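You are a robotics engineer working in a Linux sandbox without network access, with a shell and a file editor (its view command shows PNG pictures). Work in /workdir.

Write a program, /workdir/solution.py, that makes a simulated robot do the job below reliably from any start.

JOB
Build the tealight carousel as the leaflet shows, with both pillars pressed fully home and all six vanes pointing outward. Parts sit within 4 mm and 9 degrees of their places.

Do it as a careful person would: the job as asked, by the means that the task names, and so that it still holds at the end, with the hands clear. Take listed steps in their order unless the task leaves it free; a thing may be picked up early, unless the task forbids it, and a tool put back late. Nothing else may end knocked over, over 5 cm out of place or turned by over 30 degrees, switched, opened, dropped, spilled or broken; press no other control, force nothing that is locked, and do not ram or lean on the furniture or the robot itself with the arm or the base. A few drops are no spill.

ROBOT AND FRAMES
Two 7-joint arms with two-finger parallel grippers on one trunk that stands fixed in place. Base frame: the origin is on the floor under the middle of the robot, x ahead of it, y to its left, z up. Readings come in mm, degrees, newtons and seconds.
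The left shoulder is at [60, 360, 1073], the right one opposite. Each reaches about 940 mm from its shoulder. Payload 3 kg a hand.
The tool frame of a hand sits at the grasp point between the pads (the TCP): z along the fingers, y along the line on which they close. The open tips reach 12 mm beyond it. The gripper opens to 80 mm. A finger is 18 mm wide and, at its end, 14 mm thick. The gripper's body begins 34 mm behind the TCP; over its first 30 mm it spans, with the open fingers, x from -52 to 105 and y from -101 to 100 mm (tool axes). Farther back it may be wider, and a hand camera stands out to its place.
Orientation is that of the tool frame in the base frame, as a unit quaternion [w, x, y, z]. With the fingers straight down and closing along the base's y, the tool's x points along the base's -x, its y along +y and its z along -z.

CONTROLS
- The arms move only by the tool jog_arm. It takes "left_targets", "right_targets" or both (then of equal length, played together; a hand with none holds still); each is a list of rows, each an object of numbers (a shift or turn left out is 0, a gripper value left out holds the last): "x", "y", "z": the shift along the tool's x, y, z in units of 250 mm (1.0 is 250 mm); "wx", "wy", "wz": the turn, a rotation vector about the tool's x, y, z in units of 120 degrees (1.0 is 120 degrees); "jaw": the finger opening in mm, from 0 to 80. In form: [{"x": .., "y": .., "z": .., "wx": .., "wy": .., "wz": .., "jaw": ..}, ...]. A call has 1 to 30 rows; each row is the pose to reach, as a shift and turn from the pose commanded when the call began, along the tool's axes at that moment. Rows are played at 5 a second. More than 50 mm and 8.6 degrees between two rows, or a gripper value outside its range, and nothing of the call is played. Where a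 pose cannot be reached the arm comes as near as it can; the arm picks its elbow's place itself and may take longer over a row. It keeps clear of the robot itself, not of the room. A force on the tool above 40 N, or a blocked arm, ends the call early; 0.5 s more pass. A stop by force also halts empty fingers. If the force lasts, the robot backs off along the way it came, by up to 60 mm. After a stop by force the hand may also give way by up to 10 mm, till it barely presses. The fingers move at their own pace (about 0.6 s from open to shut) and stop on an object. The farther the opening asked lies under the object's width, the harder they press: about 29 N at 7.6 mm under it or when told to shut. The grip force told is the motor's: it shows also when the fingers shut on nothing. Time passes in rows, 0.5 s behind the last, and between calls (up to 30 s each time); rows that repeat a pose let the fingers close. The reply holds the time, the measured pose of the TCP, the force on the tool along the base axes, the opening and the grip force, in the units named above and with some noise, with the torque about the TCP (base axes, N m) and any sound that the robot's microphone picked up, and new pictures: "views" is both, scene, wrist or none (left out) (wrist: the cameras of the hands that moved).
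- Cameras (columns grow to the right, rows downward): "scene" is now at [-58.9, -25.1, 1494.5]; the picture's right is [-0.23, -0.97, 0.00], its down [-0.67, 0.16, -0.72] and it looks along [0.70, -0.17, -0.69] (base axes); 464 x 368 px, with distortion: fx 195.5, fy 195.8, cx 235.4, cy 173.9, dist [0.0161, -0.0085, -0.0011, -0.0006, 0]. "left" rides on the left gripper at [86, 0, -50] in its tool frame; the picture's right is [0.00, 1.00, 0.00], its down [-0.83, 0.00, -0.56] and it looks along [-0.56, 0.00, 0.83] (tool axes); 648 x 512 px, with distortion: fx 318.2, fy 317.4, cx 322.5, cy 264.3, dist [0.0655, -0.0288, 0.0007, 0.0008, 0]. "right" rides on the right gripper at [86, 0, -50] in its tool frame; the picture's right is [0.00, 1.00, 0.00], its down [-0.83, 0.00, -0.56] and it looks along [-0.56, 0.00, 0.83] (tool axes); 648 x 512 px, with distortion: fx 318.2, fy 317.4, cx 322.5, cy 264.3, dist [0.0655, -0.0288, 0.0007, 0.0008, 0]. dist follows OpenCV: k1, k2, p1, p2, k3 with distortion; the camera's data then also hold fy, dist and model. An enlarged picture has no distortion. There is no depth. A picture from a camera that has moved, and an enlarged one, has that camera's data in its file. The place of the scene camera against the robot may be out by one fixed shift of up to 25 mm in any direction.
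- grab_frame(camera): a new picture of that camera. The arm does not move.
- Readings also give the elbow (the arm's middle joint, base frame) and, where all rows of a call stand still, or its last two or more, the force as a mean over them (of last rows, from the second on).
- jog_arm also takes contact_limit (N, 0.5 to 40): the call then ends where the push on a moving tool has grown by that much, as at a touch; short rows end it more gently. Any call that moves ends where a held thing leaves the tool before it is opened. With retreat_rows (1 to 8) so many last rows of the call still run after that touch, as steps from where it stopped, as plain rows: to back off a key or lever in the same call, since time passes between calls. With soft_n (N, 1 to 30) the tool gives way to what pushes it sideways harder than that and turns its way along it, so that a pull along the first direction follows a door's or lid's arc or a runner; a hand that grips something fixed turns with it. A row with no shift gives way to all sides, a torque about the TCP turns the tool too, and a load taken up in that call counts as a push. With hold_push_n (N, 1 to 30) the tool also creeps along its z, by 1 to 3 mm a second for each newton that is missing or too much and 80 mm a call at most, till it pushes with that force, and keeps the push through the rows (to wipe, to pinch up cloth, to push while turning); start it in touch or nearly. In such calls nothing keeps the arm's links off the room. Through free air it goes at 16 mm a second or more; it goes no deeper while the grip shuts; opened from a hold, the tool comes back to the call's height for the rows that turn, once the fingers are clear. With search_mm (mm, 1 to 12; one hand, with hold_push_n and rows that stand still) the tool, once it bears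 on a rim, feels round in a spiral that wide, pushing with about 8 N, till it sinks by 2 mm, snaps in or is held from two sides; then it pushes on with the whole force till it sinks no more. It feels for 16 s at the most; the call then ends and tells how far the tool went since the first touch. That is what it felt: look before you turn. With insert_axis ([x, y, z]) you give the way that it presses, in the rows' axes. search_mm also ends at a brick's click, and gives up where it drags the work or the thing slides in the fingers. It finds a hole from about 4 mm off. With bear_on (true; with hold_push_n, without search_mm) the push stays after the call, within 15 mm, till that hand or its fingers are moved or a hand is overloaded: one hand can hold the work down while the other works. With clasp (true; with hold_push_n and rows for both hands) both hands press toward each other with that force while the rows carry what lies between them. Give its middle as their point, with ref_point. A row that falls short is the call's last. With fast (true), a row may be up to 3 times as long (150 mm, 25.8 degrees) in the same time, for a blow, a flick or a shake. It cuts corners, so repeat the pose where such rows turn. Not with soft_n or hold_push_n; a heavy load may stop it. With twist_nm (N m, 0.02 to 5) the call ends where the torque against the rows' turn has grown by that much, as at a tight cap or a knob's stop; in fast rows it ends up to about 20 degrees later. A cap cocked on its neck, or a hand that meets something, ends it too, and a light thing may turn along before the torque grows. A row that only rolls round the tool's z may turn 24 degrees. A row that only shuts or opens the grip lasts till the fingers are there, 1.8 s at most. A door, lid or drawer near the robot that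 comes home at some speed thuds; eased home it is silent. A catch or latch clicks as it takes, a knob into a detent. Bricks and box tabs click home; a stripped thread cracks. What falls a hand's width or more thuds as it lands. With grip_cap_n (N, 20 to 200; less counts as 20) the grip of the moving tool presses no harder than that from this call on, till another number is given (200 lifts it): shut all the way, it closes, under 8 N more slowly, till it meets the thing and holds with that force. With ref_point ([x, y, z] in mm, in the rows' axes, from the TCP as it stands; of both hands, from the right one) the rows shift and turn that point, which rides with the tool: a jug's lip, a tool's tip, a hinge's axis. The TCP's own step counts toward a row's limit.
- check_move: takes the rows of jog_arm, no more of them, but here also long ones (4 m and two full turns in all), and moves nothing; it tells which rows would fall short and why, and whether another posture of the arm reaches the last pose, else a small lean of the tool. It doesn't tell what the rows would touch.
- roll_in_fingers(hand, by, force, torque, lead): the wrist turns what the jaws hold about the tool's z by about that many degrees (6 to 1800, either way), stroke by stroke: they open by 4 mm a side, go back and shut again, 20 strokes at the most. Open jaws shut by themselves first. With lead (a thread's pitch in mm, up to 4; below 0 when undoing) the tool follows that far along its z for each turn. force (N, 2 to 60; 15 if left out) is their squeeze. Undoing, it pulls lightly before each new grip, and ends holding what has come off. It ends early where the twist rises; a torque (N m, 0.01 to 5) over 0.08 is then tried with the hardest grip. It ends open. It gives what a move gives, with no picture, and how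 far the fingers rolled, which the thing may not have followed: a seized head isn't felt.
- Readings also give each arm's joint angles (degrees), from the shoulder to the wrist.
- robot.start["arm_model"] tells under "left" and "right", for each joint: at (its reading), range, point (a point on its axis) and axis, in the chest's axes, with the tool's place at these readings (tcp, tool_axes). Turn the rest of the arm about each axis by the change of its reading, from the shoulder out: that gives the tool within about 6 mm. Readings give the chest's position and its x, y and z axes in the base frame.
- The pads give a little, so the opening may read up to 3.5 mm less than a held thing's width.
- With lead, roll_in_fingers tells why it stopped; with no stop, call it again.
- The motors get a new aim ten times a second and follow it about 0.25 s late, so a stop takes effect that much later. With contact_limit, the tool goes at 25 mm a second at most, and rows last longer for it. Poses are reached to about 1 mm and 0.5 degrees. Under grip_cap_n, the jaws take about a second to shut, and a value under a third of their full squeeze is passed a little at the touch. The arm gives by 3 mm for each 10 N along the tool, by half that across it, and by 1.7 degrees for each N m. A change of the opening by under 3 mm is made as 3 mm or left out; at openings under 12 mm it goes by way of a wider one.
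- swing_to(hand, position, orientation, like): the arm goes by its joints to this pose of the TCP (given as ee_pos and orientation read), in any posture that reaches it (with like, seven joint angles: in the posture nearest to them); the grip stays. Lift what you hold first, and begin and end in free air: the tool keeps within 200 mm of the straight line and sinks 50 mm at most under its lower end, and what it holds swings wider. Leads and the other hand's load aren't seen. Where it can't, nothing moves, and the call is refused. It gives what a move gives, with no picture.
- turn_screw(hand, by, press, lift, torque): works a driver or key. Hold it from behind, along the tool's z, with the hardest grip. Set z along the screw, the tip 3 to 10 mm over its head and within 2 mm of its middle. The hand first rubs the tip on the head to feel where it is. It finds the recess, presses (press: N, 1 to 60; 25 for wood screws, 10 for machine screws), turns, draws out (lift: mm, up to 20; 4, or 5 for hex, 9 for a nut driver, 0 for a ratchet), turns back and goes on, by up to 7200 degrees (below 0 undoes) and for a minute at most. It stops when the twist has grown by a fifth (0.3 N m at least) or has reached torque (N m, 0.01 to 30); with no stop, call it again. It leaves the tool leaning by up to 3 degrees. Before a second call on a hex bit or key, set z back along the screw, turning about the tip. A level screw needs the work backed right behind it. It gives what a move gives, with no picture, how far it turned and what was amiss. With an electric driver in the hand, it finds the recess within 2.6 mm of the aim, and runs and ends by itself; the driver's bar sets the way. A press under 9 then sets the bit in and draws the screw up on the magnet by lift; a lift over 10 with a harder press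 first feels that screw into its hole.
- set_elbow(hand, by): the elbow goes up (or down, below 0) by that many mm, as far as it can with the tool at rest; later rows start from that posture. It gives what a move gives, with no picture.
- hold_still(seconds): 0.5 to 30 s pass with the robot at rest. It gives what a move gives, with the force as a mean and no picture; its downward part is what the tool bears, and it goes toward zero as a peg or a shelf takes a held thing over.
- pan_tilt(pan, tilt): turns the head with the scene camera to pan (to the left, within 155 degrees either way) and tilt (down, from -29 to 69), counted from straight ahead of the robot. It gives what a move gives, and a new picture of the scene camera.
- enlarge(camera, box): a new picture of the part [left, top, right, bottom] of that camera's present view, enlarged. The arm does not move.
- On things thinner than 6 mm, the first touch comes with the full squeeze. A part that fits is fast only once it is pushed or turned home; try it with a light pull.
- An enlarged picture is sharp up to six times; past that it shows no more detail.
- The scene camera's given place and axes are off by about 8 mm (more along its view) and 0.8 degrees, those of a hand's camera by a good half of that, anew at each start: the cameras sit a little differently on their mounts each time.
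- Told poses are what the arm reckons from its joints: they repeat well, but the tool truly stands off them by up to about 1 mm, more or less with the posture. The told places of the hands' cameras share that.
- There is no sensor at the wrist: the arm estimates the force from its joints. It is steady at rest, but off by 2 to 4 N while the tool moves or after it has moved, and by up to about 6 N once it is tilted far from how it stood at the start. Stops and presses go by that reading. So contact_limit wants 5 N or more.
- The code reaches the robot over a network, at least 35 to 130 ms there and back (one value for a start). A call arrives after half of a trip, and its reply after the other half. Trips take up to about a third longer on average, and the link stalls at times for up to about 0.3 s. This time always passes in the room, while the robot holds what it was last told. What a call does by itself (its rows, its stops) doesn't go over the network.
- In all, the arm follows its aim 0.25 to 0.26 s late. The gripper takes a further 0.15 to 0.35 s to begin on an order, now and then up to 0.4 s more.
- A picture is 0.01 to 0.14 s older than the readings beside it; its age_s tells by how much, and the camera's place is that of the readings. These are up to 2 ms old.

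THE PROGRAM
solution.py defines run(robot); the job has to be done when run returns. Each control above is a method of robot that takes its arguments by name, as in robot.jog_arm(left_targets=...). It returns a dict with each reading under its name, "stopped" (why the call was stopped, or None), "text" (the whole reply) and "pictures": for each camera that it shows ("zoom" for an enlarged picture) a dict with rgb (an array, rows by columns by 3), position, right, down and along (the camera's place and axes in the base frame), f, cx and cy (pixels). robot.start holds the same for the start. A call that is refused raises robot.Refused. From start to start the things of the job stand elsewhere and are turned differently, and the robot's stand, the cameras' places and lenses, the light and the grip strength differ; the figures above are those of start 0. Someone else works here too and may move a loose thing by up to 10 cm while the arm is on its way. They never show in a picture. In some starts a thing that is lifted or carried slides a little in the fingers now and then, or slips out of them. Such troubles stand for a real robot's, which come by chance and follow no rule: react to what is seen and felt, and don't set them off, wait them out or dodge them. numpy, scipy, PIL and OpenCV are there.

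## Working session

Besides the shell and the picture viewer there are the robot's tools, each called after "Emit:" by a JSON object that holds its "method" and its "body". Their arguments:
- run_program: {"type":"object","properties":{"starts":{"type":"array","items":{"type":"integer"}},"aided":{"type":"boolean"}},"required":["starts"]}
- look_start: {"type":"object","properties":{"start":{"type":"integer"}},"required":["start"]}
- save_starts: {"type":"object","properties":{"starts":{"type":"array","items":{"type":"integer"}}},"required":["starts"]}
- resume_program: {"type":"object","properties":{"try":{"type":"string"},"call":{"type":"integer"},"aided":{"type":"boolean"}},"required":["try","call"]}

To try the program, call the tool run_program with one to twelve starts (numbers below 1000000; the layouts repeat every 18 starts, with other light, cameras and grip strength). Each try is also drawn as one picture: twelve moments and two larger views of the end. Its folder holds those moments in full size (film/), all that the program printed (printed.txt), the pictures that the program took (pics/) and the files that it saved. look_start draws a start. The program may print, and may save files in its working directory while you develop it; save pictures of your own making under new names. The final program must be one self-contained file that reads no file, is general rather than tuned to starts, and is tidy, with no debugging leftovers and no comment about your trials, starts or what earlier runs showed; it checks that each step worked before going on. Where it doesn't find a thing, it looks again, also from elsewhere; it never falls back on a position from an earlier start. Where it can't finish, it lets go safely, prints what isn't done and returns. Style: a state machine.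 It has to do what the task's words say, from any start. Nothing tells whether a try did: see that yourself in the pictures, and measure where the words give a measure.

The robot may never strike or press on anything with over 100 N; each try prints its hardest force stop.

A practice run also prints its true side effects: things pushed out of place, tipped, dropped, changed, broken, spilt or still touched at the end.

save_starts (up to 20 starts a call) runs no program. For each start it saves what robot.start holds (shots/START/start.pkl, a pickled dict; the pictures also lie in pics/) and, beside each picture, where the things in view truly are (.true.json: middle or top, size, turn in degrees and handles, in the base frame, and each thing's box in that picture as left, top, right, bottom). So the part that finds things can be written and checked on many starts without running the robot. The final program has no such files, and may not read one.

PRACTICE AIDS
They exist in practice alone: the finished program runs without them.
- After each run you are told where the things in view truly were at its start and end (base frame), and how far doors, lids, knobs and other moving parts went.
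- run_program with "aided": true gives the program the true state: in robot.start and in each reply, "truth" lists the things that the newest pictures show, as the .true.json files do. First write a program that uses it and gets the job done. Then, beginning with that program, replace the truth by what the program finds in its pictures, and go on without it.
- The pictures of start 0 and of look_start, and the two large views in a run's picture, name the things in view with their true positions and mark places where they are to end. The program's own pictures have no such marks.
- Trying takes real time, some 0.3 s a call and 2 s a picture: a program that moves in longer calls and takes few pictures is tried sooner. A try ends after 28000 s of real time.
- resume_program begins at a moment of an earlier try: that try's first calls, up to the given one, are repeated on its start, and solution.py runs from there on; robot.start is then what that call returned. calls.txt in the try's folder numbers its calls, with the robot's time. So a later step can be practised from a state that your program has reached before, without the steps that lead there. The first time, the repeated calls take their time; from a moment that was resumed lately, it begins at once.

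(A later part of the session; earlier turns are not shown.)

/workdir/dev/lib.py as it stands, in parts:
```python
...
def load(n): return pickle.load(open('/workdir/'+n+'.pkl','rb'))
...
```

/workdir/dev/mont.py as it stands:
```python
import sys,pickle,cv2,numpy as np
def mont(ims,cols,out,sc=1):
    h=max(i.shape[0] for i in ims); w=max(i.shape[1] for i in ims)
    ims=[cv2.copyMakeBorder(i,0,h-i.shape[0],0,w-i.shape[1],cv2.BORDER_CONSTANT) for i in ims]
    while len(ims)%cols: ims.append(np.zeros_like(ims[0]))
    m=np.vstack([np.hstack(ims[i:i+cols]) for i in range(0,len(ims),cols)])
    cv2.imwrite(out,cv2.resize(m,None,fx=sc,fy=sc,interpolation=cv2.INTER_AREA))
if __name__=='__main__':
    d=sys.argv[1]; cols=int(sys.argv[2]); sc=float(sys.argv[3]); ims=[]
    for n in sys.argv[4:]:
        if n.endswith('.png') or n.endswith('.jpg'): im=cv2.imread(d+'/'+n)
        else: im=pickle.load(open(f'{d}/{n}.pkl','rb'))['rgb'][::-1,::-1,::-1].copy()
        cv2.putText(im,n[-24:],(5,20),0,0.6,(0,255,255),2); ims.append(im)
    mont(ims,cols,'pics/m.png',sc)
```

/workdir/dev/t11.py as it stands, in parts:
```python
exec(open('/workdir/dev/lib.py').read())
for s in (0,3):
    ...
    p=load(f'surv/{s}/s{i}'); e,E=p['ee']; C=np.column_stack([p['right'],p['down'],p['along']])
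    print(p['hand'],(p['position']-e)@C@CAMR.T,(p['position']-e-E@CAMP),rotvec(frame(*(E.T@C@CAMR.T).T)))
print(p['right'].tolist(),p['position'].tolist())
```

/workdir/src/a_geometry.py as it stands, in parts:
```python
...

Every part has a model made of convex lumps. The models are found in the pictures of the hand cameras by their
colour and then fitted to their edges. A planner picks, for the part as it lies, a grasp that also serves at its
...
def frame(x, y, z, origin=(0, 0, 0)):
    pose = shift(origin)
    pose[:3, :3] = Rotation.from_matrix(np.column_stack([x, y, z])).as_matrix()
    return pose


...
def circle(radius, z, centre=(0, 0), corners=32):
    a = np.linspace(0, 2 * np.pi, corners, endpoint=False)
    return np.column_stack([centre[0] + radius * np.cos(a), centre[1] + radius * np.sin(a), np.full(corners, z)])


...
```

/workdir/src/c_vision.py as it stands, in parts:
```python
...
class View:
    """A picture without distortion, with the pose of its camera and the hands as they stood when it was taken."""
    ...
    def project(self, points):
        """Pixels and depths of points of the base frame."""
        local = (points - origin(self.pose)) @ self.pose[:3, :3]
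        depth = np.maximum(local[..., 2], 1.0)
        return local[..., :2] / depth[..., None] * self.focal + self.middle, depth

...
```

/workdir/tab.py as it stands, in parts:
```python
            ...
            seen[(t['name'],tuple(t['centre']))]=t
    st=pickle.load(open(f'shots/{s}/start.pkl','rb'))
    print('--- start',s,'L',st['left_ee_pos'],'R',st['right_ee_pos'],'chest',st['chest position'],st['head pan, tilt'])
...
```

View /workdir/pics/m.png

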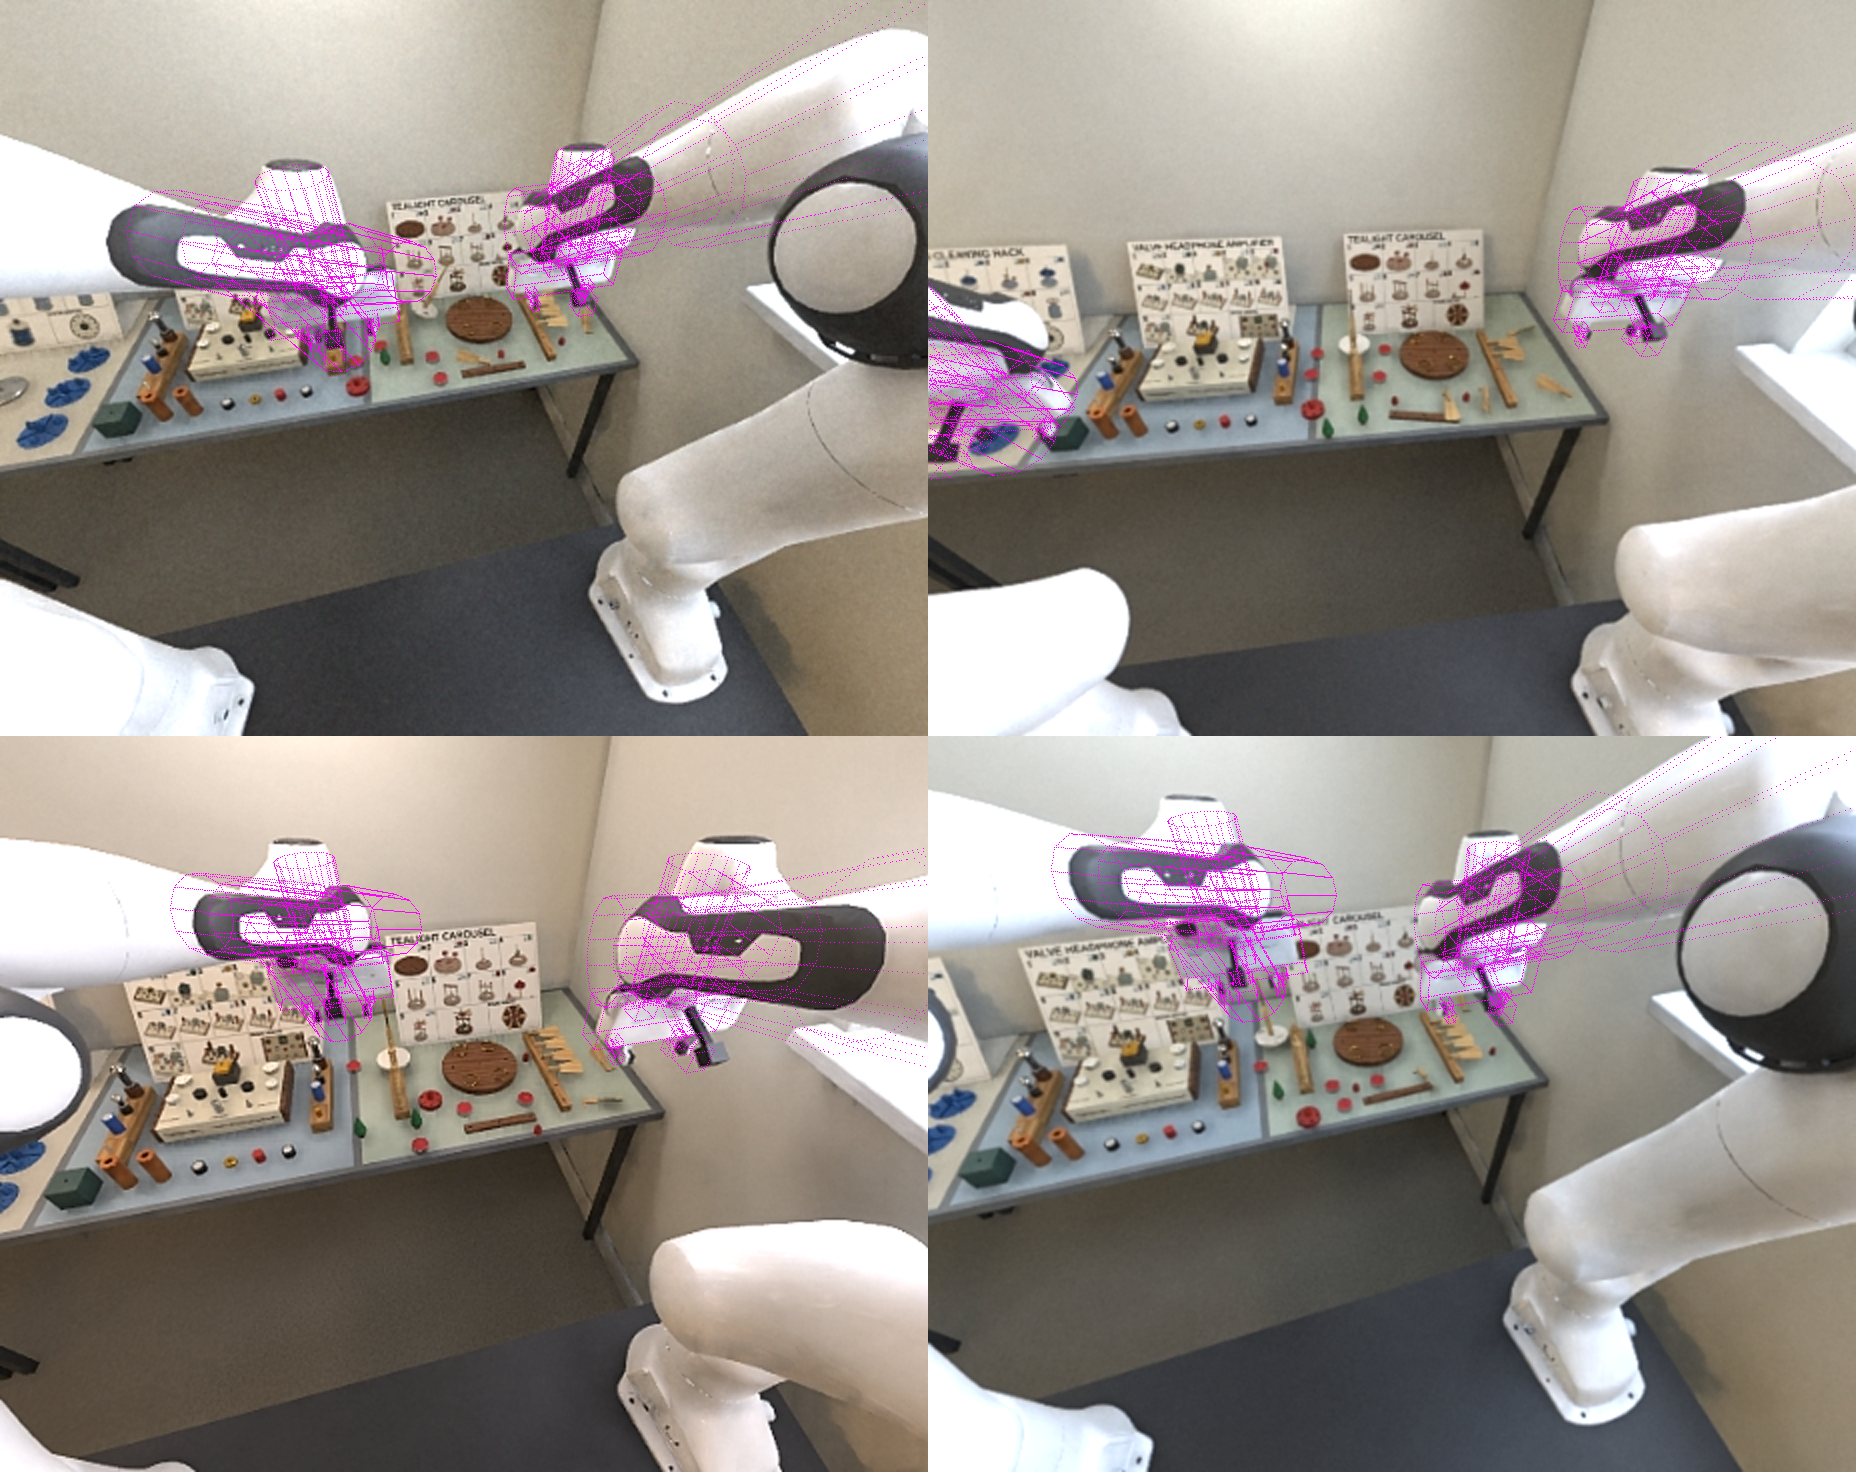

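```bash
cd /workdir && cat > dev/v3.py <<'E'
exec(open('/workdir/dev/lib.py').read())
ims=[]
for s in (5,12,15,8):
    st=load(f'shots/{s}/start'); p=st['pictures']['scene']; im=cv2.resize(p['rgb'][100:290,330:,::-1],None,fx=3.5,fy=3.5,interpolation=cv2.INTER_CUBIC)
    v=View(p,frame(p['right'],p['down'],p['along'],p['position']),'x',np.zeros(2)); w=-655+50*(s!=8)
    for x in range(100,800,100):
        for z in range(700,1201,100):
            u=(v.project(np.array([x,w,z]))[0]-(330,100))*3.5; cv2.circle(im,tuple(u.astype(int)),2,(0,0,255),-1); cv2.putText(im,f'{x//100},{z//100}',tuple(u.astype(int)),0,0.35,(255,0,0))
    ims.append(im)
mont(ims,4,'pics/m.png',1)
E
python3 dev/v3.py
```

```text
(no output)
```

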